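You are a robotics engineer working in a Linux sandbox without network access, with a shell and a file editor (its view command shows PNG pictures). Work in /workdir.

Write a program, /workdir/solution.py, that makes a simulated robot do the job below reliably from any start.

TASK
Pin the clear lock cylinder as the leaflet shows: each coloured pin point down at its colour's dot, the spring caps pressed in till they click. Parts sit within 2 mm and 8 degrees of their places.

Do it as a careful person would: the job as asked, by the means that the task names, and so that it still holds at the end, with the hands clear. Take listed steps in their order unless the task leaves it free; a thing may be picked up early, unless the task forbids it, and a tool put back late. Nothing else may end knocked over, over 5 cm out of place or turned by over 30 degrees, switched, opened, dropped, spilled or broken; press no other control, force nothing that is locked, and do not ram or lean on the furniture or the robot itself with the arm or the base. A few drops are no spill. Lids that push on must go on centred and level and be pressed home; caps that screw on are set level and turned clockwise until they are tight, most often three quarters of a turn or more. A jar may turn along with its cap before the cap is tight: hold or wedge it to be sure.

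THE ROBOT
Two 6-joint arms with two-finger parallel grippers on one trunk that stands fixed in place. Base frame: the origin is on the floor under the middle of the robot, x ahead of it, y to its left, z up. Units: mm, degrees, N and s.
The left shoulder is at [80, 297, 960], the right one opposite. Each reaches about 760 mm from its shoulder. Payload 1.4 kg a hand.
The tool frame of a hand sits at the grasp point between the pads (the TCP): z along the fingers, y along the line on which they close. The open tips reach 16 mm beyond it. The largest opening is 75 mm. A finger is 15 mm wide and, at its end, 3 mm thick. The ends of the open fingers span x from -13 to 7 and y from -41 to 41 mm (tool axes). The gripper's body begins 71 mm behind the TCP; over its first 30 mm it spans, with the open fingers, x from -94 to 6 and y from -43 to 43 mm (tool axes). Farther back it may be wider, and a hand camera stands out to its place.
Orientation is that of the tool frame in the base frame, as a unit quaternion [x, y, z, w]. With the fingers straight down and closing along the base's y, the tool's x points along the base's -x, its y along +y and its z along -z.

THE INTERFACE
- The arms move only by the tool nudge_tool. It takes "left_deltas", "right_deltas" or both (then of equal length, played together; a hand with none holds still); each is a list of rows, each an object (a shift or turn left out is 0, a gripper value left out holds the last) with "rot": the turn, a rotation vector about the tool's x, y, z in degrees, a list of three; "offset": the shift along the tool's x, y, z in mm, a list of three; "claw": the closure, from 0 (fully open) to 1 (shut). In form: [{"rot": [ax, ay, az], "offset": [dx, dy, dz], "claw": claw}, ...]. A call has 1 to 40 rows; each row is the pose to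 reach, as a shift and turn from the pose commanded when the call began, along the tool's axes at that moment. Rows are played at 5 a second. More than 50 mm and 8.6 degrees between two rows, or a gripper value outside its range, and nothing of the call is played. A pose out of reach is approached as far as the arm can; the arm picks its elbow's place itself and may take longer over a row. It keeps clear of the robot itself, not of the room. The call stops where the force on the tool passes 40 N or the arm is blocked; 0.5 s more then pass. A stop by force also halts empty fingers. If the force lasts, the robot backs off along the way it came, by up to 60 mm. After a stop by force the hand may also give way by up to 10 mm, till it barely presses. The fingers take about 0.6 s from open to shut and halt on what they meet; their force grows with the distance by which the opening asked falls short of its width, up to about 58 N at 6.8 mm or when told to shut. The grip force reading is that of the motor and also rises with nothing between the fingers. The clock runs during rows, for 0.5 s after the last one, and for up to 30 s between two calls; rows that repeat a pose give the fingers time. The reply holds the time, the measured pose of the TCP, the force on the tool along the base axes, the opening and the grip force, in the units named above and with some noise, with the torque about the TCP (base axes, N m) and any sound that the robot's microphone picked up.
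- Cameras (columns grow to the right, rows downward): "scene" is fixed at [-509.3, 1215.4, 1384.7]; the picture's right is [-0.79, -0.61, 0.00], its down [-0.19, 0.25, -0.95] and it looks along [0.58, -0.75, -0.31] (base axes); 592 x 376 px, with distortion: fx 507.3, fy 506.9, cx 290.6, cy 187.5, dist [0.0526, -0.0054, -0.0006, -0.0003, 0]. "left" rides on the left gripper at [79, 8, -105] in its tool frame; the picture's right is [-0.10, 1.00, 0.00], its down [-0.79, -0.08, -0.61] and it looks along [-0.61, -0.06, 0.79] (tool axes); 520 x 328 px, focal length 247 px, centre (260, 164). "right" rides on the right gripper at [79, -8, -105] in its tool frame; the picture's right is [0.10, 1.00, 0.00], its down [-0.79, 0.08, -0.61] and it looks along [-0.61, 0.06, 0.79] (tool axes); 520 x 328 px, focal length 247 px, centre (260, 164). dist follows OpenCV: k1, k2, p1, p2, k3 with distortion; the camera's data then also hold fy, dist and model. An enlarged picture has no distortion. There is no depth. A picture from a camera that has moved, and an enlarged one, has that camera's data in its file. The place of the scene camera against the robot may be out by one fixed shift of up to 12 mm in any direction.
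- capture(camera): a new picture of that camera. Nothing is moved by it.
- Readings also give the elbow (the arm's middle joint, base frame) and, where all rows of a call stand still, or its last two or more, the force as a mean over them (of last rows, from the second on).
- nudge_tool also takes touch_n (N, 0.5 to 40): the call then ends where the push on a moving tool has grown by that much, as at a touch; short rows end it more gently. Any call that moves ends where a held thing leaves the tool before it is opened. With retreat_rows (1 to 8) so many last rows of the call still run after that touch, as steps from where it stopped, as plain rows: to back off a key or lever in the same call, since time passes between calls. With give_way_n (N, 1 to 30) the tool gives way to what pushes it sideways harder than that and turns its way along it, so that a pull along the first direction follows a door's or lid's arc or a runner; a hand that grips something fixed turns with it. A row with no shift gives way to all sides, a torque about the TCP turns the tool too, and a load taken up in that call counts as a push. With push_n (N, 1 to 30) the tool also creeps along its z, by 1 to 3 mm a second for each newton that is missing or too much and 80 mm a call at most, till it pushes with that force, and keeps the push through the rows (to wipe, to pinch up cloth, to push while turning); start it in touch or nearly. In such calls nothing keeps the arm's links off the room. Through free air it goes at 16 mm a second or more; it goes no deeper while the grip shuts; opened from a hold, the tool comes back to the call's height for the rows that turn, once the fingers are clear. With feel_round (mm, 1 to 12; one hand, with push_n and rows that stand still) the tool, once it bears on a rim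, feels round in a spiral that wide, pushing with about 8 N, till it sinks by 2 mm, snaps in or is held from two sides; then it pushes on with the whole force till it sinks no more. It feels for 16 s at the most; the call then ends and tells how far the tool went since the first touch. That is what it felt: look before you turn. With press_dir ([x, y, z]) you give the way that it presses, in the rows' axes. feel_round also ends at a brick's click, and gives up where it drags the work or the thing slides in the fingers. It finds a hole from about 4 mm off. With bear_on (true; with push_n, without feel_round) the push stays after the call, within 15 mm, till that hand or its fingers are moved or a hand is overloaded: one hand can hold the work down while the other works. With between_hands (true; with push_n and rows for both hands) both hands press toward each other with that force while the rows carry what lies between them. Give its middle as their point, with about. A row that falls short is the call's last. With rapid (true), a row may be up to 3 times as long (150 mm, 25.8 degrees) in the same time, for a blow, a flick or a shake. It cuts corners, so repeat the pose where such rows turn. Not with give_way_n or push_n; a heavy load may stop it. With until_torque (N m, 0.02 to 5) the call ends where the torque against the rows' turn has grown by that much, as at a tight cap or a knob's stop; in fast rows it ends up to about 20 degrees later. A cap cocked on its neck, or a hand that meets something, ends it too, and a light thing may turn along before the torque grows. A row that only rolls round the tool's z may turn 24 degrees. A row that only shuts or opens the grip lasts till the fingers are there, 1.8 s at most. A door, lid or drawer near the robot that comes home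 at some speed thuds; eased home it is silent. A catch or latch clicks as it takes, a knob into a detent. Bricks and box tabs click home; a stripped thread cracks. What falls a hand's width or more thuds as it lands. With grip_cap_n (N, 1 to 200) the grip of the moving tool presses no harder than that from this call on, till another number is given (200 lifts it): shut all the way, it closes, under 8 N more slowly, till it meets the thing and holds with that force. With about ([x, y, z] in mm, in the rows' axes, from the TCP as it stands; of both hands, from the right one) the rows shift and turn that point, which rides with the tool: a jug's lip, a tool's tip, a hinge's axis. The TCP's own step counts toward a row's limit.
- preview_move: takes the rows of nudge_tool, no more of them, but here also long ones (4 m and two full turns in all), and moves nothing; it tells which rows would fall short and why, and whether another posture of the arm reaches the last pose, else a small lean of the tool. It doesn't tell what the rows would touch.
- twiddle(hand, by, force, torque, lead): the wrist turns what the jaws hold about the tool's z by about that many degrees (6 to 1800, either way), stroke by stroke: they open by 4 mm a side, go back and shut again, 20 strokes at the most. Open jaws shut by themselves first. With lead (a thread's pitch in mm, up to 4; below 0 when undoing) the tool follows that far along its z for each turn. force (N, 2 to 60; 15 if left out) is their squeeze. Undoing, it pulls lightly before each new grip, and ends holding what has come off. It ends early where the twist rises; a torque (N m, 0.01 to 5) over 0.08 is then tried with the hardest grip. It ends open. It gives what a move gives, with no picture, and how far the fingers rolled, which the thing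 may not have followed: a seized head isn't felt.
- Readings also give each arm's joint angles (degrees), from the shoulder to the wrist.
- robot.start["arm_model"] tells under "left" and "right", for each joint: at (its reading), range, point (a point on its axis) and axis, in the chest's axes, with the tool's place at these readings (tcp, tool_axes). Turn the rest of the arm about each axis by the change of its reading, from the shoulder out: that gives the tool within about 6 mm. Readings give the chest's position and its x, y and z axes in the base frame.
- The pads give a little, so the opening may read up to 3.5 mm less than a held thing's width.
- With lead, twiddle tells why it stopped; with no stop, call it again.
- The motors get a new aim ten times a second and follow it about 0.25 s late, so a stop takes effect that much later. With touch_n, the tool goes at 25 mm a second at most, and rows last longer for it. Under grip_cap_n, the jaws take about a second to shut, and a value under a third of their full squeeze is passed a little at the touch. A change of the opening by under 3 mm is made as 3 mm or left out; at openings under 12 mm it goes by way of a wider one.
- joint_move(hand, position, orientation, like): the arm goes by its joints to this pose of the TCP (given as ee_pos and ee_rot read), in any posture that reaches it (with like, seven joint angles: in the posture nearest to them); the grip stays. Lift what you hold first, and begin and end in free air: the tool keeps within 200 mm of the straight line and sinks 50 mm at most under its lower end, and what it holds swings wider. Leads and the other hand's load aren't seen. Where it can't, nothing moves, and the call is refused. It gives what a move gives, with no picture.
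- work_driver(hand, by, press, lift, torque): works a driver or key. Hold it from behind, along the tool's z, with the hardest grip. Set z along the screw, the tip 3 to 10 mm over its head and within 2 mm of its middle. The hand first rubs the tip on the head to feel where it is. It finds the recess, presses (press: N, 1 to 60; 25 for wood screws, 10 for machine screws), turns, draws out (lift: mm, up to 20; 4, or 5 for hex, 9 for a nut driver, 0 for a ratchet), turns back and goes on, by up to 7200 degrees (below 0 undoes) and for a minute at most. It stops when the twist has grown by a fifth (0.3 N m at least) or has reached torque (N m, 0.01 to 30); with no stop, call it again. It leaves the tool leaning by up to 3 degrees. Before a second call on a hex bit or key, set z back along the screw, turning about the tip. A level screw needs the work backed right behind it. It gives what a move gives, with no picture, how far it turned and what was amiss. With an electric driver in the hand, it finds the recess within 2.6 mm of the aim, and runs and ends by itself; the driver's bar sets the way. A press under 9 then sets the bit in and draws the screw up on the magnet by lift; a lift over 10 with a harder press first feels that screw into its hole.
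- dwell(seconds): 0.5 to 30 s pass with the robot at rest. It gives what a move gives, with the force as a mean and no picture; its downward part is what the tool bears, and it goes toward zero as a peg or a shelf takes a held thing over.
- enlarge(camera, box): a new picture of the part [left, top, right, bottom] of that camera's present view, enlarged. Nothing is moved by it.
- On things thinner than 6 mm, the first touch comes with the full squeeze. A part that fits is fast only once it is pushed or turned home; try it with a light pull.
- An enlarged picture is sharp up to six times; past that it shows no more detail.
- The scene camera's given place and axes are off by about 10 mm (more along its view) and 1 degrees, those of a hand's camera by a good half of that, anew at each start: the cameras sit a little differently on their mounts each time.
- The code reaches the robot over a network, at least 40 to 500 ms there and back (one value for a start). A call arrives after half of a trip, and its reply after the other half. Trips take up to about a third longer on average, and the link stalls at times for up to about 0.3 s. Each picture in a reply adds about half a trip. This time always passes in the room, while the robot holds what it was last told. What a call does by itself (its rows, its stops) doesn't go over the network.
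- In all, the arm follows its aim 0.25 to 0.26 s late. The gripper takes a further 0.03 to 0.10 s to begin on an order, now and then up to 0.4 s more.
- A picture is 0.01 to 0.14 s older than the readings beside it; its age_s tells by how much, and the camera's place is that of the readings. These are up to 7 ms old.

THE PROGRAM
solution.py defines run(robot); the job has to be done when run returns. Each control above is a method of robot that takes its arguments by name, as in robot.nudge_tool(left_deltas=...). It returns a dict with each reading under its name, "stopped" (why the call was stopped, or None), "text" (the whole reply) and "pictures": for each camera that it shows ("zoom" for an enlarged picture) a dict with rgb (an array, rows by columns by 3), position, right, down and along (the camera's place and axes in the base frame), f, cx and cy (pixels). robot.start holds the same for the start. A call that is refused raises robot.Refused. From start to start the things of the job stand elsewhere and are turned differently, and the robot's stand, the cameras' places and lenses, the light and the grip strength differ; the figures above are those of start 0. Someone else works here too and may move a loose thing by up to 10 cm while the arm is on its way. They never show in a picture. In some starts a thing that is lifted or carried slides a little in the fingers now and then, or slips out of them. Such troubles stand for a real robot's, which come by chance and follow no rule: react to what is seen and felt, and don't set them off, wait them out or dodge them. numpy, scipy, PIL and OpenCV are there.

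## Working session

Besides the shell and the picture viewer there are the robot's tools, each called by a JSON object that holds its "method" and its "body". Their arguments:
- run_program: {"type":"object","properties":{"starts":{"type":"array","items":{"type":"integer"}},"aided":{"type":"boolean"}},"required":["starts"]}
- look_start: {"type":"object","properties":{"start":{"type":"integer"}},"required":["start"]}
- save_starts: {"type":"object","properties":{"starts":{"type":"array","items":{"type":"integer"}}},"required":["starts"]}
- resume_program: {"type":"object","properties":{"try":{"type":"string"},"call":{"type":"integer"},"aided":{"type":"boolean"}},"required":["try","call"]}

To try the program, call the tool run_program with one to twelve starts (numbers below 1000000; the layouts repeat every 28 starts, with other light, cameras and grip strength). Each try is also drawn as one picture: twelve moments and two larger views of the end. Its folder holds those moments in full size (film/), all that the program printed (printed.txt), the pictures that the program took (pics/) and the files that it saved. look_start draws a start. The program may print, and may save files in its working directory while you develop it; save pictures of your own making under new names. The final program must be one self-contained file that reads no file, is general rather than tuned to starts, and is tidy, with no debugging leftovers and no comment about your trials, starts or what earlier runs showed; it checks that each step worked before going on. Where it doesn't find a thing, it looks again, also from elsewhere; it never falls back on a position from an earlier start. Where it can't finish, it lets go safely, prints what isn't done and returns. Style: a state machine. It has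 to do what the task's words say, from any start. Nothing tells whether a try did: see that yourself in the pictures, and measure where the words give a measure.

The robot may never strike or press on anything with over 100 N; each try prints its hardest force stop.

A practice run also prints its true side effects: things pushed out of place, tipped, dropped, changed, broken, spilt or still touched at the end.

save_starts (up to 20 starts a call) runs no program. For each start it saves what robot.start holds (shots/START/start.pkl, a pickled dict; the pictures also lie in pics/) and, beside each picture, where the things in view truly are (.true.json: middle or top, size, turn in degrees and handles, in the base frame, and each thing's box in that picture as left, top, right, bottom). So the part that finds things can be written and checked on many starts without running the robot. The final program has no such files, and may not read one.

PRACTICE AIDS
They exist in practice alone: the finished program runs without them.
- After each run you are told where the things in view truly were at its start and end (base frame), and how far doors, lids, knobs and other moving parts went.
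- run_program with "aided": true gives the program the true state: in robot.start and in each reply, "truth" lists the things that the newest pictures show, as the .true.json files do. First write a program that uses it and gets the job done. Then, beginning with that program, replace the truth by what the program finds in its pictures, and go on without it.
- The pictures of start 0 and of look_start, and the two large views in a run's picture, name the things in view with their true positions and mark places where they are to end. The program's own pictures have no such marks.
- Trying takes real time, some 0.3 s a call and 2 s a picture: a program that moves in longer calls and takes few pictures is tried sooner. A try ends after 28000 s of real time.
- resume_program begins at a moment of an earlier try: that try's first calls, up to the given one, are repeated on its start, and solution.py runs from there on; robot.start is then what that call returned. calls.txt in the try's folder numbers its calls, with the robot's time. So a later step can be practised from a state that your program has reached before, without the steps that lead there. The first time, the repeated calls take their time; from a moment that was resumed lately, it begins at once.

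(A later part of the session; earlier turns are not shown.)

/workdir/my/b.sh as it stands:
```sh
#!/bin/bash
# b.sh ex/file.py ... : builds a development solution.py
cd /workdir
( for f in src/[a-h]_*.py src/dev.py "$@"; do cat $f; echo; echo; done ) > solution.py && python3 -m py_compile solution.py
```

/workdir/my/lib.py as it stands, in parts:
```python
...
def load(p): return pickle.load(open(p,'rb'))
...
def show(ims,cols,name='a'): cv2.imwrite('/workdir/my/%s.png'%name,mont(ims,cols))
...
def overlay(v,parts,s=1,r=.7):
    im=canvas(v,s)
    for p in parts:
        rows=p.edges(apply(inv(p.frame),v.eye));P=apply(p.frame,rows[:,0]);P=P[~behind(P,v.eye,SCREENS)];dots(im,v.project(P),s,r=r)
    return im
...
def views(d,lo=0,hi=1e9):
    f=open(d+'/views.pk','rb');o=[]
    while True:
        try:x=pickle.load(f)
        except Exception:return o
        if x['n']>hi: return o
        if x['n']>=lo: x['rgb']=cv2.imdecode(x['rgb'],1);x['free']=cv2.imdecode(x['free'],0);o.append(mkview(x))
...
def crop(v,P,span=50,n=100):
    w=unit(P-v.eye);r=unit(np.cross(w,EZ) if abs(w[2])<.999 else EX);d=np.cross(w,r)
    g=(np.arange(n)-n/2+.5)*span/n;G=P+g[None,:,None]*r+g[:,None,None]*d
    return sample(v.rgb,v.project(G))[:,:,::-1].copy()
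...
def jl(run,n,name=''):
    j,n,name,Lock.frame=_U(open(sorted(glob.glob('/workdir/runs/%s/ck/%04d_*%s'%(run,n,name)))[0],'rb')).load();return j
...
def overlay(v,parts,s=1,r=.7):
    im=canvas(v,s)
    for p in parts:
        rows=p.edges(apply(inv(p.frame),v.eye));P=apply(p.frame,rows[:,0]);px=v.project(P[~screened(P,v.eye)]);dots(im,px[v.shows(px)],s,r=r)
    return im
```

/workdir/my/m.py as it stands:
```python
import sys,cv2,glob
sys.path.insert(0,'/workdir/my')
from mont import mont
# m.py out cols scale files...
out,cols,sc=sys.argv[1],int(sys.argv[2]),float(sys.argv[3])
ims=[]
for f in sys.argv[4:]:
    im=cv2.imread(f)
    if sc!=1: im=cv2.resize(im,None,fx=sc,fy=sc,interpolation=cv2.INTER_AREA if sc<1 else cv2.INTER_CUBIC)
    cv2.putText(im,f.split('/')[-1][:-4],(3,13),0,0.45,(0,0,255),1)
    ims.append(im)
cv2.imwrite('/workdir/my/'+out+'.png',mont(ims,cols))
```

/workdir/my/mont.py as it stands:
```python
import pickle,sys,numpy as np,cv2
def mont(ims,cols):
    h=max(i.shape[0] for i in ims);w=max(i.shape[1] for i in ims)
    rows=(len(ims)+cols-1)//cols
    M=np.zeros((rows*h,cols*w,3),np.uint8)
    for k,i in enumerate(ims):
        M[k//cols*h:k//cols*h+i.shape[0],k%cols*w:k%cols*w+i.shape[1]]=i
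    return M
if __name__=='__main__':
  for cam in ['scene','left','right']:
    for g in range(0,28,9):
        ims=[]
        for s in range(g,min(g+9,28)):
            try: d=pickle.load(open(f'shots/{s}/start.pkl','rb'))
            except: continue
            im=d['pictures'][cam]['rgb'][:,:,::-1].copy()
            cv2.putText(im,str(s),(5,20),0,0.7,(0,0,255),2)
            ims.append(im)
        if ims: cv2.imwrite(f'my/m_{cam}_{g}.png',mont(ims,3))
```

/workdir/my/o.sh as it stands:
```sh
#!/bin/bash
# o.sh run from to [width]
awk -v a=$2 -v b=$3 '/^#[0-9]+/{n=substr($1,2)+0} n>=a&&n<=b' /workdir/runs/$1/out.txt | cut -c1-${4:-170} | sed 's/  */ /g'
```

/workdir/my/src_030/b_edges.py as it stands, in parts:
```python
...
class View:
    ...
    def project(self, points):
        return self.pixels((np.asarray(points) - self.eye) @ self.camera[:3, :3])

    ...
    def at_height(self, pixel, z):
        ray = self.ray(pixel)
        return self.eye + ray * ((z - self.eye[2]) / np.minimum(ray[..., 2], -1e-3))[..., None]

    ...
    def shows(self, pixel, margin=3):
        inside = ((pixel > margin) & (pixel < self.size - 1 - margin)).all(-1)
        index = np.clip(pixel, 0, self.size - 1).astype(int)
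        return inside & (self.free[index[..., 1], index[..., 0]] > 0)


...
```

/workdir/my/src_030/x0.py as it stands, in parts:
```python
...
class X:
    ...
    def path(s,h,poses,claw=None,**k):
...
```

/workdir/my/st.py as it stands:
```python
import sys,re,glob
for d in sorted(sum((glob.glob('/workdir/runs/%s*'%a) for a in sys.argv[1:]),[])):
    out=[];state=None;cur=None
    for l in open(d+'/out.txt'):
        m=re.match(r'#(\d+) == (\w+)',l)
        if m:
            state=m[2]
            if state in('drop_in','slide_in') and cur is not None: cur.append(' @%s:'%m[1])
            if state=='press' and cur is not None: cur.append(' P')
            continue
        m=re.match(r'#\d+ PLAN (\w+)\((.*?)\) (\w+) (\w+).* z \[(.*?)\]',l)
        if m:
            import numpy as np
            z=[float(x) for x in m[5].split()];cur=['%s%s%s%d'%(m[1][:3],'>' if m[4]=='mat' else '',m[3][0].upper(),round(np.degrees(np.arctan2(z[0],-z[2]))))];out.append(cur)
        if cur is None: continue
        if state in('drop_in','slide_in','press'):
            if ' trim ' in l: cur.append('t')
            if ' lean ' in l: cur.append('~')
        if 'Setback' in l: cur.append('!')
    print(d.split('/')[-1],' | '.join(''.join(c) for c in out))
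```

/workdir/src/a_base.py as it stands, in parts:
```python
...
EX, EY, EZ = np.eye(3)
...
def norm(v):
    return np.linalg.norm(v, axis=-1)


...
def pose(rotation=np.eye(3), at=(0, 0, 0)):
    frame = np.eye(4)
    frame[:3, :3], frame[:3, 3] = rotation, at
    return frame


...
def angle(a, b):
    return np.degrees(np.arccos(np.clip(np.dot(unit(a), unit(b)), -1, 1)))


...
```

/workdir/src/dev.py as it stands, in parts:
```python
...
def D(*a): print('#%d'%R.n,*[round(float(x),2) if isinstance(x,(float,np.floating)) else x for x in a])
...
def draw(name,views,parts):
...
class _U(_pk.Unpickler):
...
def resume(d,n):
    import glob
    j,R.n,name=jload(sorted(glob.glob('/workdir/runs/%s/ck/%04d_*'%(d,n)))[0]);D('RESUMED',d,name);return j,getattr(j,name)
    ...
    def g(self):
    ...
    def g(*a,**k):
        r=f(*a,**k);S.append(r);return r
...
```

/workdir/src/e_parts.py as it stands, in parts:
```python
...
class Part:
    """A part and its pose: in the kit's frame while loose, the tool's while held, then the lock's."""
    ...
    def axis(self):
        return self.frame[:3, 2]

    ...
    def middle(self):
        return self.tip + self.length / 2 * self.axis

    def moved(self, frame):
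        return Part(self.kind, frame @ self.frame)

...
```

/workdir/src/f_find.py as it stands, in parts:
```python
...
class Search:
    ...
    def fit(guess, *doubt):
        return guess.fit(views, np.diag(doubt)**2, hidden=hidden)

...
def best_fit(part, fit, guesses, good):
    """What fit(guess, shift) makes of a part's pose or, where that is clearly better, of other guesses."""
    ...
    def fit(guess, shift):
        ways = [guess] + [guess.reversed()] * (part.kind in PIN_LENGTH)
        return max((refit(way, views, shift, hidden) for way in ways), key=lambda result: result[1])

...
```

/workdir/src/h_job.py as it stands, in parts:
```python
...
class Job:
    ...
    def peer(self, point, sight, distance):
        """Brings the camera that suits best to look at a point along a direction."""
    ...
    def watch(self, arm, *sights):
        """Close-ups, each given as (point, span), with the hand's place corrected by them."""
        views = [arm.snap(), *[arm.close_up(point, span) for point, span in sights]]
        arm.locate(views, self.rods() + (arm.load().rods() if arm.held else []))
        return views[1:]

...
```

View /workdir/my/a.png

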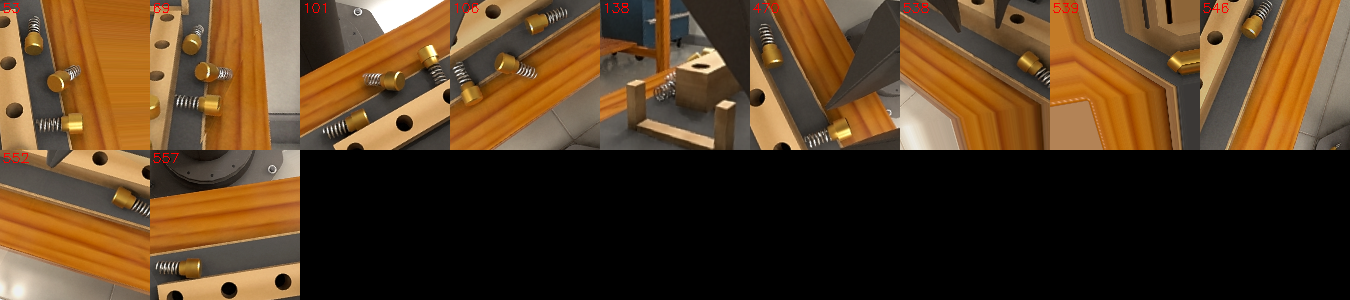

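```bash
cd /workdir && export OMP_NUM_THREADS=1 OPENBLAS_NUM_THREADS=1; ls runs/032_start10/pics | wc -l; ls runs/032_start10/pics | tail -3;  ls runs/032_start10 | grep -v ^d_; sed -n '758,764p' runs/032_start10/calls.txt | cut -c1-200; cat > /tmp/t.py <<'E'
exec(open('/workdir/my/lib.py').read())
run='032_start10';j=jl(run,106,'read_dots');p=min(j.loose,key=lambda p:norm(p.middle-(-167,-43,14)));ims=[]
for v in views('/workdir/runs/'+run,50,106):
    if v.shows(v.project(p.middle),10):
        f,s=best_fit(p,lambda g,sh:g.fit([v],np.diag([sh,sh,sh,3,3,1])**2),[p.moved(pose(at=(0,y,0))) for y in(-8,-4,4,8)],.99);print(v.n,v.at_height(v.project(f.middle),14),f.axis,s)
        w=copy.copy(v);w.rgb=overlay(v,[p],1,.4)[:,:,::-1];ims+=[crop(w,p.middle,70,300)]
show(ims,4)
for k in range(28):
    o=[]
    for s,kind,f in load('/workdir/sur/w%d.pkl'%k):
        p=Part(kind,f)
        if p.small and abs(p.axis[2])<.98: o.append('%s(%d,%d,%d t%d)'%(kind,*p.middle,angle(p.axis,EZ))+('*' if p.middle[2]<16 or abs(p.axis[2])>.2 else ''))
    print(k,' '.join(x for x in o if '*' in x or 'cap' not in x))
E
python3 /tmp/t.py
```

```text
916
997_zoom.png
999_zoom.json
999_zoom.png
calls.txt
ck
film
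film.png
log.pk
out.txt
pics
printed.txt
solution.py
views.pk
758 1396.1 s nudge_tool
759 1397.7 s nudge_tool
760 1406.4 s nudge_tool
761 1406.5 s capture
762 1406.9 s enlarge
763 1411.8 s nudge_tool
764 1416.0 s nudge_tool
53 [-166.83  -42.93   14.  ] [0.61 0.59 0.53] 0.8414301262679975
69 [-166.4   -43.25   14.  ] [0.58 0.62 0.53] 0.8276206833890861
101 [-166.8   -42.82   14.  ] [0.61 0.59 0.53] 0.8726131926613022
106 [-167.16  -42.81   14.  ] [0.62 0.58 0.52] 0.8775082780895818
0 red(-77,362,5 t89)*
1 driver(21,350,5 t89)* driver(74,354,5 t90)* cap(-164,-107,15 t115)* cap(-204,107,6 t84)*
2 cap(-174,109,7 t84)*
3 red(-120,351,5 t89)* cap(-158,24,17 t76)*
4 driver(-6,249,17 t90)
5 driver(-20,350,5 t89)* cap(-166,-19,14 t56)*
6 driver(14,207,19 t109)* cap(-195,104,6 t84)*
7 cap(-180,-41,7 t85)*
8 cap(-192,34,6 t83)*
9 cap(-157,93,17 t76)* cap(-169,122,13 t57)*
10 cap(-166,-42,13 t57)*
11 yellow(-171,241,6 t89)* green(-179,170,5 t89)* cap(-169,28,14 t58)* driver(-171,62,12 t70)*
12 
13 cap(-198,-73,7 t84)* cap(-196,-16,7 t84)* cap(-201,24,7 t83)* cap(-187,181,7 t84)*
14 
15 cap(-164,122,14 t53)* cap(-164,-110,15 t54)* cap(-183,47,7 t84)*
16 driver(118,357,5 t90)* cap(-189,33,6 t83)* driver(-1,355,5 t90)*
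17 cap(-179,34,6 t84)*
18 
19 yellow(-171,219,5 t89)* cap(-190,-23,7 t84)* cap(-167,-109,14 t58)* cap(-172,24,7 t83)*
20 cap(-183,-68,7 t84)* driver(-9,234,17 t89) cap(-168,103,7 t84)*
21 cap(-203,56,6 t84)* cap(-163,-72,15 t118)*
22 cap(-171,-108,12 t105)* cap(-167,46,13 t111)*
23 cap(-163,16,13 t113)*
24 cap(-186,-48,7 t84)* driver(97,352,5 t89)* cap(-185,21,6 t83)* cap(-171,96,13 t59)*
25 
26 cap(-189,59,7 t83)*
27 purple(-53,219,22 t67)*
```

View /workdir/my/a.png

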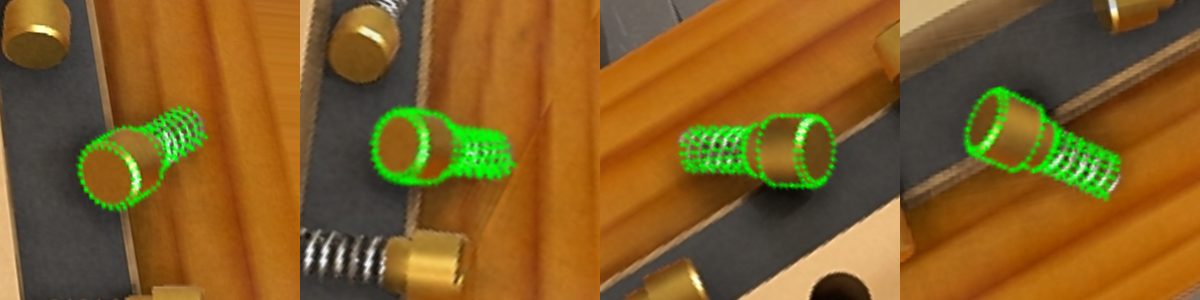

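```bash
cd /workdir && ls runs/032_start10/ck | awk -F_ '$1>195 && $1<300' | tr '\n' ' '; ls runs/032_start10/pics | sort -n | awk -F_ '$1>=1 ' | grep json | tail -3; python3 - <<'E'
import glob,json,os
fs=sorted(glob.glob('/workdir/runs/032_start10/pics/*.json'),key=lambda f:int(os.path.basename(f).split('_')[0]))
import numpy as np
prev=None
for f in fs:
    J=json.load(open(f));p=np.array(J.get('position',[0,0,0]));a=np.array(J.get('along',[0,0,0]))
    if prev is not None and 'zoom' in f and 0.15<np.linalg.norm(p-prev)<20: print(os.path.basename(f),(p-prev).round(1),np.degrees(np.linalg.norm(a-pa)).round(2),J.get('age_s'))
    prev,pa=p,a
print(J)
E
cat > ex/watchcap.py <<'E'
@dev
def run(robot):
    j,s=resume('032_start10',282)
    p=min(j.loose,key=lambda p:norm(p.middle-(-167,-43,14)))
    arm=j.peer(p.middle,(0,0,-1),200)
    for k in range(6):
        draw('w',j.watch(arm,(p.middle,120)),[p]);D('t',R.t)
        robot.dwell(seconds=3+5*k)
E
my/b.sh ex/watchcap.py
```

```text
0196_023_push_home 0200_024_check_seat 0203_025_choose 0203_026_approach 0207_027_grasp 0212_028_carry 0216_029_drop_in 0225_030_choose 0225_031_approach 0228_032_grasp 0234_033_carry 0238_034_drop_in 0244_035_choose 0244_036_approach 0247_037_grasp 0252_038_carry 0256_039_drop_in 0263_040_choose 0263_041_approach 0266_042_grasp 0271_043_carry 0275_044_drop_in 0282_045_choose 0282_046_approach 0285_047_grasp 0288_048_carry 0292_049_drop_in 0299_050_choose 0299_051_approach 1020_zoom.json
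1026_right.json
1027_zoom.json
028_zoom.json [ 0.2 -0.3 -0.3] 0.2 0.122
030_zoom.json [ 0.1 -0.1  0.1] 0.03 0.113
057_zoom.json [0.1 0.7 0.5] 0.07 0.114
059_zoom.json [0.1 0.2 0.3] 0.06 0.104
095_zoom.json [-0.1  0.2  0. ] 0.02 0.124
108_zoom.json [-0.3  0.3 -0.1] 0.0 0.102
131_zoom.json [ 0.  -0.1  0.2] 0.03 0.098
203_zoom.json [-0.3  0.1  0. ] 0.04 0.107
272_zoom.json [ 0.1  0.2 -0.1] 0.02 0.107
291_zoom.json [-0.3  0.  -1.2] 0.18 0.11
292_zoom.json [-0.5  0.3 -1.6] 0.3 0.115
349_zoom.json [-0.1 -0.1 -0.2] 0.04 0.107
374_zoom.json [-0.8  0.1 -1.1] 0.42 0.118
498_zoom.json [-1.1  0.9 -1.5] 0.43 0.11
629_zoom.json [-0.1  0.1  0.2] 0.01 0.11
676_zoom.json [0.  0.1 0.4] 0.07 0.123
709_zoom.json [-0.1  0.1  0.1] 0.03 0.122
746_zoom.json [-0.1  0.2 -0.2] 0.06 0.103
818_zoom.json [-2.7  1.6 -1.7] 0.59 0.096
905_zoom.json [ 0.  -0.1 -0.3] 0.01 0.122
915_zoom.json [-0.9  0.2 -0.3] 0.22 0.113
925_zoom.json [-0.1  0.  -0.2] 0.06 0.103
1027_zoom.json [ 0.1 -0.3 -0.1] 0.08 0.123
{'position': [407.2, -205.3, 907.5], 'right': [-0.524, 0.8512, 0.0313], 'down': [0.7048, 0.4128, 0.577], 'along': [0.4782, 0.3244, -0.8162], 'f': 872.8, 'cx': 237.0, 'cy': 390.4, 'age_s': 0.123}
```

{"method": "resume_program", "body": {"try": "032_start10", "call": 282}}

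```text
start 10: the program ran to its end; ended at 629 s after 19 calls; force stops 0; side effects: none; picture: runs/033_start10/film.png
truly, at the start (base frame, mm): cylinder core middle [430.0, -233.0, 777.0], turned -9.0 degrees; giant key middle [582.0, -131.0, 780.0], turned -90.0 degrees; green key pin middle [351.0, 250.0, 763.0], turned -11.0 degrees; driver pin middle [513.0, 443.0, 750.0], turned -173.0 degrees; purple key pin middle [440.0, 235.0, 768.0], turned -90.0 degrees; driver pin middle [500.0, 297.0, 761.0], turned 68.0 degrees; orange key pin middle [453.0, 402.0, 754.0], turned -105.0 degrees; driver pin middle [478.0, 236.0, 761.0], turned -22.0 degrees; red key pin middle [401.0, 425.0, 750.0], turned -125.0 degrees; driver pin middle [615.0, 431.0, 750.0], turned -39.0 degrees; yellow key pin middle [361.0, 301.0, 762.0], turned -50.0 degrees; driver pin middle [554.0, 290.0, 761.0], turned -133.0 degrees; blue key pin middle [440.0, 290.0, 766.0], turned -90.0 degrees; driver pin middle [583.0, 235.0, 761.0], turned -90.0 degrees; spring cap middle [352.0, 175.0, 758.0], turned 43.0 degrees; spring cap middle [378.0, 126.0, 771.0], turned -90.0 degrees
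truly, at the end (base frame, mm): cylinder core middle [495.0, 81.0, 798.0], turned -90.0 degrees; giant key middle [495.0, 49.0, 793.0], turned -90.0 degrees; green key pin middle [351.0, 250.0, 763.0], turned -11.0 degrees; driver pin middle [513.0, 443.0, 750.0], turned -173.0 degrees; purple key pin middle [494.0, 117.0, 806.0], turned -108.0 degrees; driver pin middle [500.0, 297.0, 761.0], turned 68.0 degrees; orange key pin middle [453.0, 402.0, 754.0], turned -105.0 degrees; driver pin middle [478.0, 236.0, 761.0], turned -22.0 degrees; red key pin middle [495.0, 82.0, 813.0], turned -158.0 degrees; driver pin middle [615.0, 431.0, 750.0], turned -39.0 degrees; yellow key pin middle [495.0, 64.0, 812.0], turned -75.0 degrees; driver pin middle [554.0, 290.0, 761.0], turned -133.0 degrees; blue key pin middle [495.0, 45.0, 807.0], turned -122.0 degrees; driver pin middle [583.0, 235.0, 761.0], turned -90.0 degrees; spring cap middle [353.0, 174.0, 758.0], turned -23.0 degrees; spring cap middle [378.0, 126.0, 771.0], turned -90.0 degrees
```

```bash
cd /workdir && cat runs/033_start10/out.txt | cut -c1-100; python3 my/m.py a 3 .8 runs/033_start10/d_*w.jpg
```

```text
#282 RESUMED 032_start10 choose
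#285   loc left OK 0.98 [ 0.9  1.7 -1. ] lock [-0.3  0.2  0. ]
#285 t 529.4
#288   loc left OK 0.98 [-0.1  0.  -0.1] lock [-0.3  0.2  0. ]
#288 t 533.6
#291   loc left OK 0.98 [-0.2  0.  -0.2] lock [-0.3  0.2  0. ]
#291 t 542.7
#294   loc left OK 0.92 [-0.2  0.1 -0.2] lock [-0.3  0.2  0. ]
#294 t 556.8
#297   loc left OK 0.65 [-0.2  0.  -0.1] lock [-0.3  0.2  0. ]
#297 t 576.0
#300   loc left OK 0.98 [-1.2  0.1 -2.2] lock [-0.3  0.2  0. ]
#300 t 600.1
calls 301 real 48 cpu 2
```

View /workdir/my/a.png

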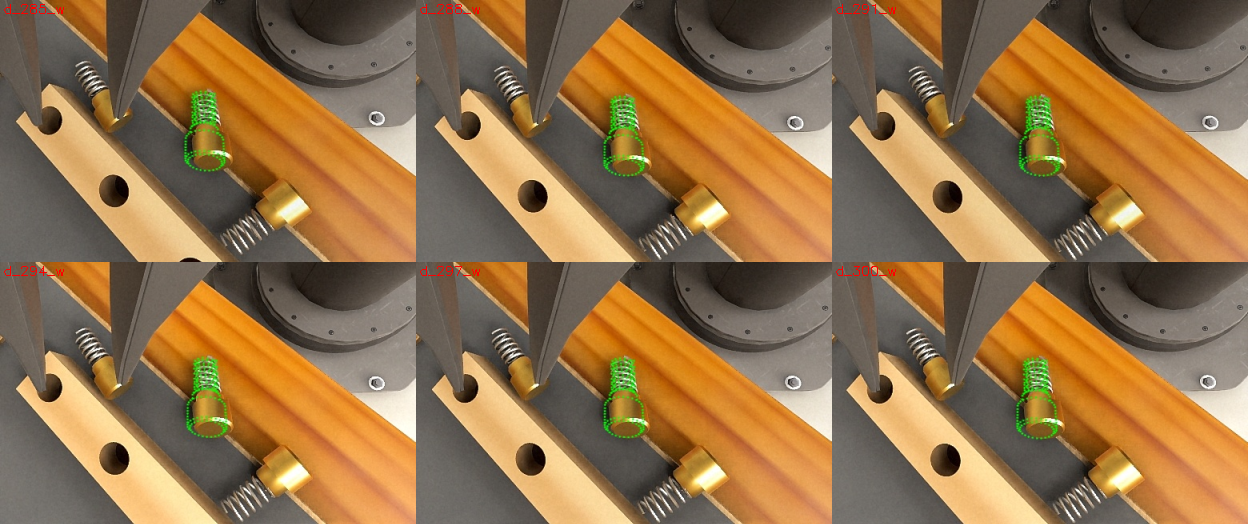

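```bash
cd /workdir && my/o.sh 032_start6 355 425 150;  my/o.sh 032_start6 521 540 150; ls runs/032_start6/d_3[5-9]* runs/032_start6/d_4[0-2]*
```

```text
#358 loc right OK 0.92 [ 0.5 -0.6 -0.1] lock [-0.2 0.7 0.1]
#358 fit 0.82 (0.82 1) yellow(-168.1,279.9,11.2 h-108 t0) d [-0.1 -0.3 0.2] [ 0. -0.2 0. ]
#358 discord [0.12]
#358 == grasp t=704
#359 glide pad [-168.1 279.4 18.9] miss [ 0.3 0.8 1.7 0.1 -0.1 -0. ] F [0.2, -0.5, 0.5] gap 22.4
#361 trim pad [-167.8 279.4 20.2] miss [ 0.1 0.8 0.4 0.1 -0.2 0.2] F [-0.6, -3.3, 0.3] gap 22.4
#362 grip pad [-167.8 279.6 20.2] F [0.1, -2.0, 0.2] gap 10.3
#363 glide tip [-169.5 278.2 27.5] [-0. -0.1] F [0.6, -1.6, -1.5] gap 10.3
#363 == carry t=714
#366 loc right OK 0.93 [ 0.3 -0.4 0.7] lock [0. 0.6 0. ]
#367 fit 0.81 (0.76 37) yellow(5.8,-0.2,16.8 h-179 t153) d [ 2. -0.2 -3.3] [ 0.3 1.7 -0. ]
#367 == drop_in t=718
#368 glide tip [ -7.6 11.8 135. ] [0.4 0. ] F [2.2, 1.5, 0.1] gap 10.3
#371 trim tip [ -6.8 12.7 131.8] [ 0.1 -0.3] F [0.4, 1.1, -0.9] gap 10.3
#372 glide tip [ -7. 12.1 128.8] [ 0.4 -0.2] F [-0.8, 0.2, 2.2] gap 10.3
#373 lean tip [ -7.7 11.4 123.4] [0.6 0.1] F [-2.2, -1.2, 0.1] gap 10.3
#374 glide tip [ -7.3 11.1 119.2] [0.7 0.4] F [2.3, 0.8, 5.4] gap 10.3
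#375 grip pad [ -3. 12.8 137. ] F [0.3, 0.0, 4.0] gap 22.2
#376 glide pad [ -6.7 12.8 158.9] miss [ 2.1 0.2 3.2 0.2 -0. -0.2] F [-0.6, -0.2, -1.7] gap 22.4
#376 == choose t=738
#376 PLAN orange(-18.0,371.2,14.0 h14 t0) left chamber 2 cost 0.38 0.2 0.01 w 12 22 z [ 0.5 0. -0.87] [ -4. 33. 116. 1. 2. -5.]
#376 == approach t=738
#380 loc left OK 0.91 [ 1. -0.7 0.4] lock [0. 0.6 0. ]
#380 fit 0.7 (0.70 23) orange(-17.7,370.2,14.1 h-31 t0) d [ 0.3 -1. 0. ] [ 0.1 -0.2 -0. ]
#380 discord [0.01]
#380 == grasp t=747
#381 glide pad [-17.3 369.9 19.5] miss [ 2. 0.3 1.5 -0.1 -0.6 0.2] F [-0.2, 0.8, 1.1] gap 22.4
#383 trim pad [-15.6 370.3 20.1] miss [ 0.2 -0.1 0.9 -0.1 -0.4 -0.2] F [-1.9, 0.4, 0.4] gap 22.4
#384 grip pad [-15.6 370.1 20.1] F [-0.9, -0.2, 0.7] gap 10.6
#385 glide tip [-19.2 370.1 27.9] [ 0.4 -0.2] F [0.4, -0.1, -0.9] gap 10.6
#385 == carry t=758
#388 loc left OK 0.77 [ 0.2 -0.8 0.4] lock [-0.1 0.6 0. ]
#389 fit 0.7 (0.61 37) orange(7.6,0.2,12.3 h179 t155) d [ 2.8 0.2 -3.9] [-0.1 -5.2 -0. ]
Setback: the orange cannot be put in place as it is held
#389 == recover t=763
#389 == carry t=763
Setback: the orange cannot be put in place as it is held
#389 == recover t=763
#389 == carry t=763
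#391 loc left OK 0.93 [ 1.1 -0. 1.1] lock [-0. 0.7 0.1]
#392 fit 0.82 (0.74 37) orange(7.0,0.2,13.3 h179 t154) d [-0.6 0. 1. ] [-0. 0.7 0. ]
#392 == lay_down t=769
#393 glide tip [-86.2 161.1 13.1] [ 0.4 -0.4] F [0.0, -0.1, 0.8] gap 10.6
#393 trim tip [-86.2 161.1 13.1] [ 0.4 -0.4] F [0.0, -0.1, 0.8] gap 10.6
#394 glide tip [-86.2 160.9 13. ] [ 0.4 -0.3] F [-1.7, 0.0, 3.4] gap 10.6
#395 grip pad [-80.9 157.5 31.1] F [0.0, 0.4, -0.4] gap 21.6
#396 glide pad [-81.8 158.7 69.3] miss [ 0.6 -1.1 1.8 -0.1 -0.1 -0.2] F [-0.1, -0.3, -0.9] gap 21.6
#396 == choose t=780
#396 PLAN orange(-83.8,159.7,25.0 h-22 t0) right chamber 2 cost 0.1 0.0 0.01 w 12 22 z [ 0.42 0. -0.91] [47. 45. 87. 17. 1. -6.]
#396 == approach t=780
#400 loc right OK 0.91 [ 0.6 -0.6 0.4] lock [-0. 0.6 0.1]
#400 fit 0.86 (0.86 1) orange(-83.9,159.0,25.1 h-37 t0) d [-0. -0.7 0.1] [0. 0.1 0. ]
#400 discord [0.07]
#400 == grasp t=793
#401 glide pad [-82.8 159.9 31.1] miss [ 0.4 0.8 0.6 0.1 -0. 0. ] F [0.4, 0.3, 0.4] gap 22.4
#401 trim pad [-82.8 159.9 31.1] miss [ 0.4 0.8 0.6 0.1 -0. 0. ] F [0.4, 0.3, 0.4] gap 22.4
#402 grip pad [-83.2 159.6 30.4] F [-0.1, -1.6, 1.8] gap 10.3
#403 glide tip [-85.8 159.1 39.5] [0.3 0.1] F [0.1, 0.5, -1.0] gap 10.3
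#403 == carry t=800
#406 loc right OK 0.9 [ 0.5 -0.3 1.1] lock [-0. 0.6 0. ]
#407 fit 0.79 (0.74 37) orange(4.9,-0.1,14.4 h-179 t153) d [ 1.1 -0.1 -2.5] [ 0.1 1.2 -0. ]
#407 == drop_in t=804
#408 glide tip [ -6.4 46.2 134.6] [0.4 0.4] F [2.0, -0.1, 0.0] gap 10.3
#410 trim tip [ -6.6 48.5 131.9] [ 0.4 -0.3] F [-0.1, -0.6, -0.7] gap 10.3
#411 glide tip [ -7.3 48.7 127.1] [ 0.4 -0.1] F [-0.2, -0.4, 1.2] gap 10.3
#412 lean tip [ -6.9 48.1 122.5] [0.5 0.1] F [0.0, -1.3, 0.6] gap 10.3
#413 glide tip [ -7.8 48. 119.2] [0.1 0.4] F [2.1, 0.7, 1.3] gap 10.3
#414 grip pad [ -4.1 50.1 137.6] F [2.2, 1.1, 0.7] gap 22.4
#415 glide pad [ -6.1 49.6 158.5] miss [ 1.2 0.5 4.1 0.1 -0.2 -0.2] F [-0.2, -0.6, -1.1] gap 22.4
#415 == inspect t=821
#419 loc right OK 0.85 [ 0.2 -0.4 -0.4] lock [0.1 0.5 0.1]
#419 inlock True 0.62 green(-5.2,86.3,70.2 h99 t0)
#419 inlock True 0.64 purple(-5.0,67.5,65.8 h-75 t0)
#419 inlock True 0.8 orange(-4.9,49.5,69.2 h-82 t0)
#419 inlock True 0.76 red(-4.9,32.0,73.6 h89 t0)
#419 inlock True 0.88 yellow(-4.7,14.4,72.2 h67 t0)
#419 inlock True 0.86 blue(-4.8,-4.1,67.1 h44 t0)
#419 == survey t=824
#419 LOOSE {} cap(-121.9,76.0,30.7 h179 t0) cap(-122.0,-50.0,30.5 h-131 t0) driver(14.8,207.9,19.7 h-89 t70) driver(8.0,160.0,21.1 h-58 t0) driver(24.
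#419 == choose t=824
#419 PLAN driver(8.0,160.0,21.1 h-58 t0) left chamber 0 cost 8.89 7.6 0.36 w 12 22 z [ 0.57 0. -0.82] [-25. 44. 95. 9. -15. 20.]
#419 == approach t=824
#423 loc left OK 0.85 [ 1. -0.1 0.7] lock [0. 0.4 0.1]
#423 fit 0.9 (0.90 1) driver(7.9,160.2,21.3 h-134 t0) d [-0.1 0.2 0.2] [-0.2 -0. 0. ]
#423 discord [0.01]
#423 == grasp t=840
#424 glide pad [ 6.5 161.5 29.4] miss [ 1.5 -1.5 2.3 -0.2 -0.5 -0.2] F [0.6, 0.7, 0.7] gap 21.6
#521 grip pad [ -5.9 13.9 140. ] F [-0.3, 0.1, -1.0] gap 22.4
#522 glide pad [ -5.4 13.7 167.3] miss [-0.1 0.3 -1.8 0.1 0.1 0. ] F [-1.9, 1.3, -2.2] gap 22.4
#522 == choose t=1010
#522 PLAN driver(14.8,207.9,19.7 h-89 t70) left chamber 5 cost 11.08 7.4 1.81 w 12 22 z [ 0.98 0. -0.17] [-28. 48. 87. 24. 1. 55.]
#522 == approach t=1010
#525 loc left OK 0.9 [-0.1 -0.9 0.7] lock [-0.3 0.7 0.1]
#525 fit 0.9 (0.45 35) driver(14.8,207.1,17.1 h-90 t90) d [-0. -0.8 -2.6] [19.5 -0.4 0.5]
#525 discord [0.02]
Setback: the driver lies otherwise than was thought
#525 == recover t=1020
#526 == survey t=1023
#526 LOOSE {} cap(-121.9,76.0,30.7 h179 t0) cap(-122.0,-50.0,30.5 h-131 t0) driver(14.8,207.1,17.1 h-90 t90) cap(-141.2,-82.5,18.1 h95 t84) cap(-156.9
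#526 == choose t=1023
#526 PLAN driver(14.8,207.1,17.1 h-90 t90) left chamber 5 cost 20.3 9.6 9.16 w 12 22 z [ 1. 0. -0.09] [ -15. 56. 71. 52. -5. -106.]
#526 == approach t=1023
#529 loc left OK 0.96 [-0.6 0. 0.4] lock [-0.3 0.7 0.1]
#529 fit 0.87 (0.87 1) driver(14.9,206.9,17.1 h-89 t90) d [ 0.1 -0.2 -0. ] [ 0.3 0.3 -0. ]
#529 discord [0.01]
#529 == grasp t=1038
#530 glide pad [ 12.8 218.4 18.7] miss [ 2. -1.5 -0.6 -0.2 -0.6 -0.1] F [-2.1, 0.0, 2.6] gap 22.2
#531 trim pad [ 15.1 216.6 18.8] miss [-0.3 0.3 -0.7 -0.2 0.1 -0. ] F [0.8, -0.1, 0.7] gap 22.4
#532 grip pad [ 15.2 216.9 18.4] F [-0.1, 0.4, 0.4] gap 10.3
#533 glide tip [ 12.9 197.4 43.2] [-0. 57.3] F [0.2, -0.8, -1.3] gap 10.3
#533 == carry t=1047
#537 loc left OK 0.76 [0.8 0.4 1. ] lock [-0.3 0.8 -0.1]
#538 fit 0.82 (0.82 1) driver(10.2,-0.1,15.0 h-179 t94) d [ 0.6 -0.1 0.5] [ 0.3 -0.2 -0. ]
#538 == drop_in t=1058
#539 glide tip [ -7.3 -2.5 130.8] [ 0.4 -0.3] F [0.5, 0.8, 1.5] gap 10.3
runs/032_start6/d_358_pre_yellow.jpg
runs/032_start6/d_367_hand_yellow.jpg
runs/032_start6/d_380_pre_orange.jpg
runs/032_start6/d_389_hand_orange.jpg
runs/032_start6/d_392_hand_orange.jpg
runs/032_start6/d_400_pre_orange.jpg
runs/032_start6/d_407_hand_orange.jpg
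runs/032_start6/d_423_pre_driver.jpg
```

```bash
cd /workdir && cat > my/dh.py <<'E'
import re,sys,glob,numpy as np,collections
np.set_printoptions(precision=1,suppress=True,linewidth=200)
for d in sorted(glob.glob('/workdir/runs/%s_start*'%sys.argv[1])):
    st='';R=collections.defaultdict(list);first=False
    for l in open(d+'/out.txt'):
        m=re.search(r'== (\w+)',l)
        if m: first=(st=='grasp' and m[1]=='carry');st=m[1]
        m=re.search(r'loc (\w)',l)
        if m: arm=m[1]
        m=re.search(r'fit ([\d.]+) \(([\d.]+) (\d+)\) (\w+)\(.* d \[(.*?)\] \[(.*?)\]',l)
        if m and first:
            first=False;v=np.array(m[5].split(),float);k=m[4] if m[4] in('cap','driver','core','key') else 'pin'
            R[k].append('%s%.1f/%.1f%s'%(arm,v@(-.57,0,.82),v@(.82,0,.57),'*'*(m[3]!='1')))
    print(d[-11:])
    for k in('pin','driver','cap'): print('  ',k,*R[k])
E
python3 my/dh.py 032; python3 my/m.py a 3 .9 runs/032_start6/d_{367,389,407}_hand* runs/032_start6/d_{358,380,400}_pre*; python3 my/st.py 032_start{4,6,10,12,13}
```

```text
032_start10
   pin l-1.1/1.8 l-1.8/0.6* l-2.0/1.2 l-1.7/2.1 l-1.9/1.3* l-0.9/0.8*
   driver l0.8/0.3 l2.1/-2.8 l0.4/0.1 l0.6/0.4 l1.0/0.3 l0.9/0.1
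   cap r-0.5/-0.1 l0.3/-0.8 l0.1/0.3 l0.7/-0.7 r0.6/-0.2
032_start12
   pin l-2.5/0.5 l-2.8/0.5* l-0.4/0.1* l-2.4/-0.2 l-0.2/0.1* l-2.3/0.3
   driver l0.2/0.5 l-0.9/-0.3* l-0.6/0.3 l-0.4/0.4 l-1.1/0.1 l-1.0/1.0
   cap r-0.2/0.2 r-0.4/-0.3 l-0.3/0.2* l0.3/0.2* l0.1/-0.5* l1.4/0.2*
032_start13
   pin r-1.8/0.1* r-2.3/-0.3 l-0.8/-0.2* r-2.4/-0.2* r-3.4/-0.2* r-2.6/0.3*
   driver r-0.4/0.2 l-0.4/-0.1 l0.1/0.3 l0.1/0.4 l0.0/0.0 l-0.2/-0.2
   cap r-1.3/0.6 r-1.6/0.4 l-2.9/-0.2* l-0.4/0.1 r-0.9/-0.1 r-0.3/0.1
032_start18
   pin
   driver
   cap
/032_start4
   pin r-1.8/0.5* r-2.5/0.3* r-2.0/0.4* r-2.8/0.0* r-0.6/0.0* l-1.2/0.6*
   driver r-0.2/-0.4 l-0.3/0.1 l-0.6/0.5 l-0.1/0.2 l-0.1/-0.3 l-0.8/0.3
   cap l0.2/0.3 r-0.0/-1.0 r-0.2/-0.2 r-0.7/-0.4* r0.5/0.5* r-0.2/-0.2
/032_start6
   pin r-0.1/0.0* r-2.4/-0.7* r-1.9/0.5 l-2.2/0.3* r-3.8/-0.2* l-4.8/0.1* r-2.7/-0.5*
   driver l0.1/0.3 l-1.2/1.2 l0.2/-0.1 l0.2/0.5 l-0.2/1.0 l0.1/0.8
   cap l-0.8/-0.4* l0.8/0.6* l-0.9/0.1* r0.4/0.3 r1.0/0.1 r-0.5/-1.3* r-0.8/-0.6*
032_start10 cor>R0 | corR0 @140:t~ | keyR43 @175:t~ | yelL15 @216:t~ | bluL25 @238:t~ | redL10 @256:t~ | purL25 @275:t~ | oraL25 @292:t~ | greL25 @311:t | driL5 @335:t~ | driL20 @358:t~ | driL10 @375:t~~ | driL10 @396:t~~t~~t~ | driL15 @436:t~ | driL15 @453:t~ | capR60 @480:t Pt~~~ | capL50 @512:t Pt~~~ | capR75! | capL55! | capL10 @738:t~ Pt~~~~ | capL10! | capL45! | capL10 @835:t~ Pt~~~ | capL10! | cap>R90 | capR85!
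032_start12 corR13 @119:t~~ | keyR0 @153:t~ | yelL15 @183:t~ | bluL25 @203:t~ | greL25 @221:t~ | redL10 @243:t~ | purL25 @263:t~~ | oraL25 @281:t~ | driL5 @305:t~ | driL10 @322:t~ | driL15 @343:t~ | driL10 @363:t~ | driL10 @381:t~ | driL15 @401:t~ | capR90 @424:t~ Pt~~~~ | capR85 @459:t Pt~~~ | capL85 @491:t Pt~~~~~ | capL15 @522:t~ Pt~~~ | capL10 @551:t~ Pt~~~~ | capL10 @579:t~ Pt~~~
032_start13 corR-13 @119:t~ | keyR43 @153:t~ | redR35 @193:t~ | bluR30 @212:t~ | oraL35 @233:t~ | purR25 @257:t~ | greR25 @275:t~ | yelR20 @296:t~ | driR30 @320:t~ | driL30 @339:t~ | driL30 @359:t~ | driL35 @380:t | driL35 @400:t | driL40 @417:t~ | capR80 @439:t Pt~~~ | capR80 @470:t Pt~~~ | capL80 @498:t Pt~~~~ | capL60 @528:t~~ Pt~~~~ | capR20 @559:t~ Pt~~~ | capR20 @587:t~ Pt~~~
032_start4 corR21 @121:t~ | keyR43 @166:t~ | bluR25 @198:t~ | greR20 @215:t~ | purR25 @236:t~ | yelR15 @256:t~ | redR35 @280:t~ | oraL35 @301:t~ | driR25 @325:t~ | driL35 @344:t~ | driL35! | driL35 @384:t~ | driL40 @403:t~ | driL85! | driL85! | driL40 @498:t~ | dri>L95! | driL85 @540:t~~ | capL85! | capL60 @665:t~ Pt~~~~ | capR15 @693:t~ Pt~~~~ | capR15 @719:t~ Pt~~~~ | cap>R90 | capR80 @766:t~~ Pt~~~~ | cap>R0 | capR80!
032_start6 corR0 @122:t~~~~t~~~~t~~~~t~~~~t~~~~! | corR0 @209:t~ | keyR0! | keyR43 @248:t~ | bluR30 @281:t~~ | greR25 @302:t~ | purR25 @325:t~ | redL30 @346:t~ | yelR25 @367:t~ | oraL30!! | oraR25 @407:t~ | driL35 @432:t~ | driL30 @452:t~ | driL30 @471:t | driL30 @492:t~ | driL35 @514:t~ | driL80! | driL85 @538:t~~t~~t~~ | capL75 @585:t Pt~~~~ | capL80 @620:t~~t~~ Pt~~~~ | capL85 @661:t Pt~~~ | capR15 @693:t~ Pt~~~ | capR15 @721:t~~ Pt~~~~ | cap>R0 | capR80 @769:t Pt~~~~
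```

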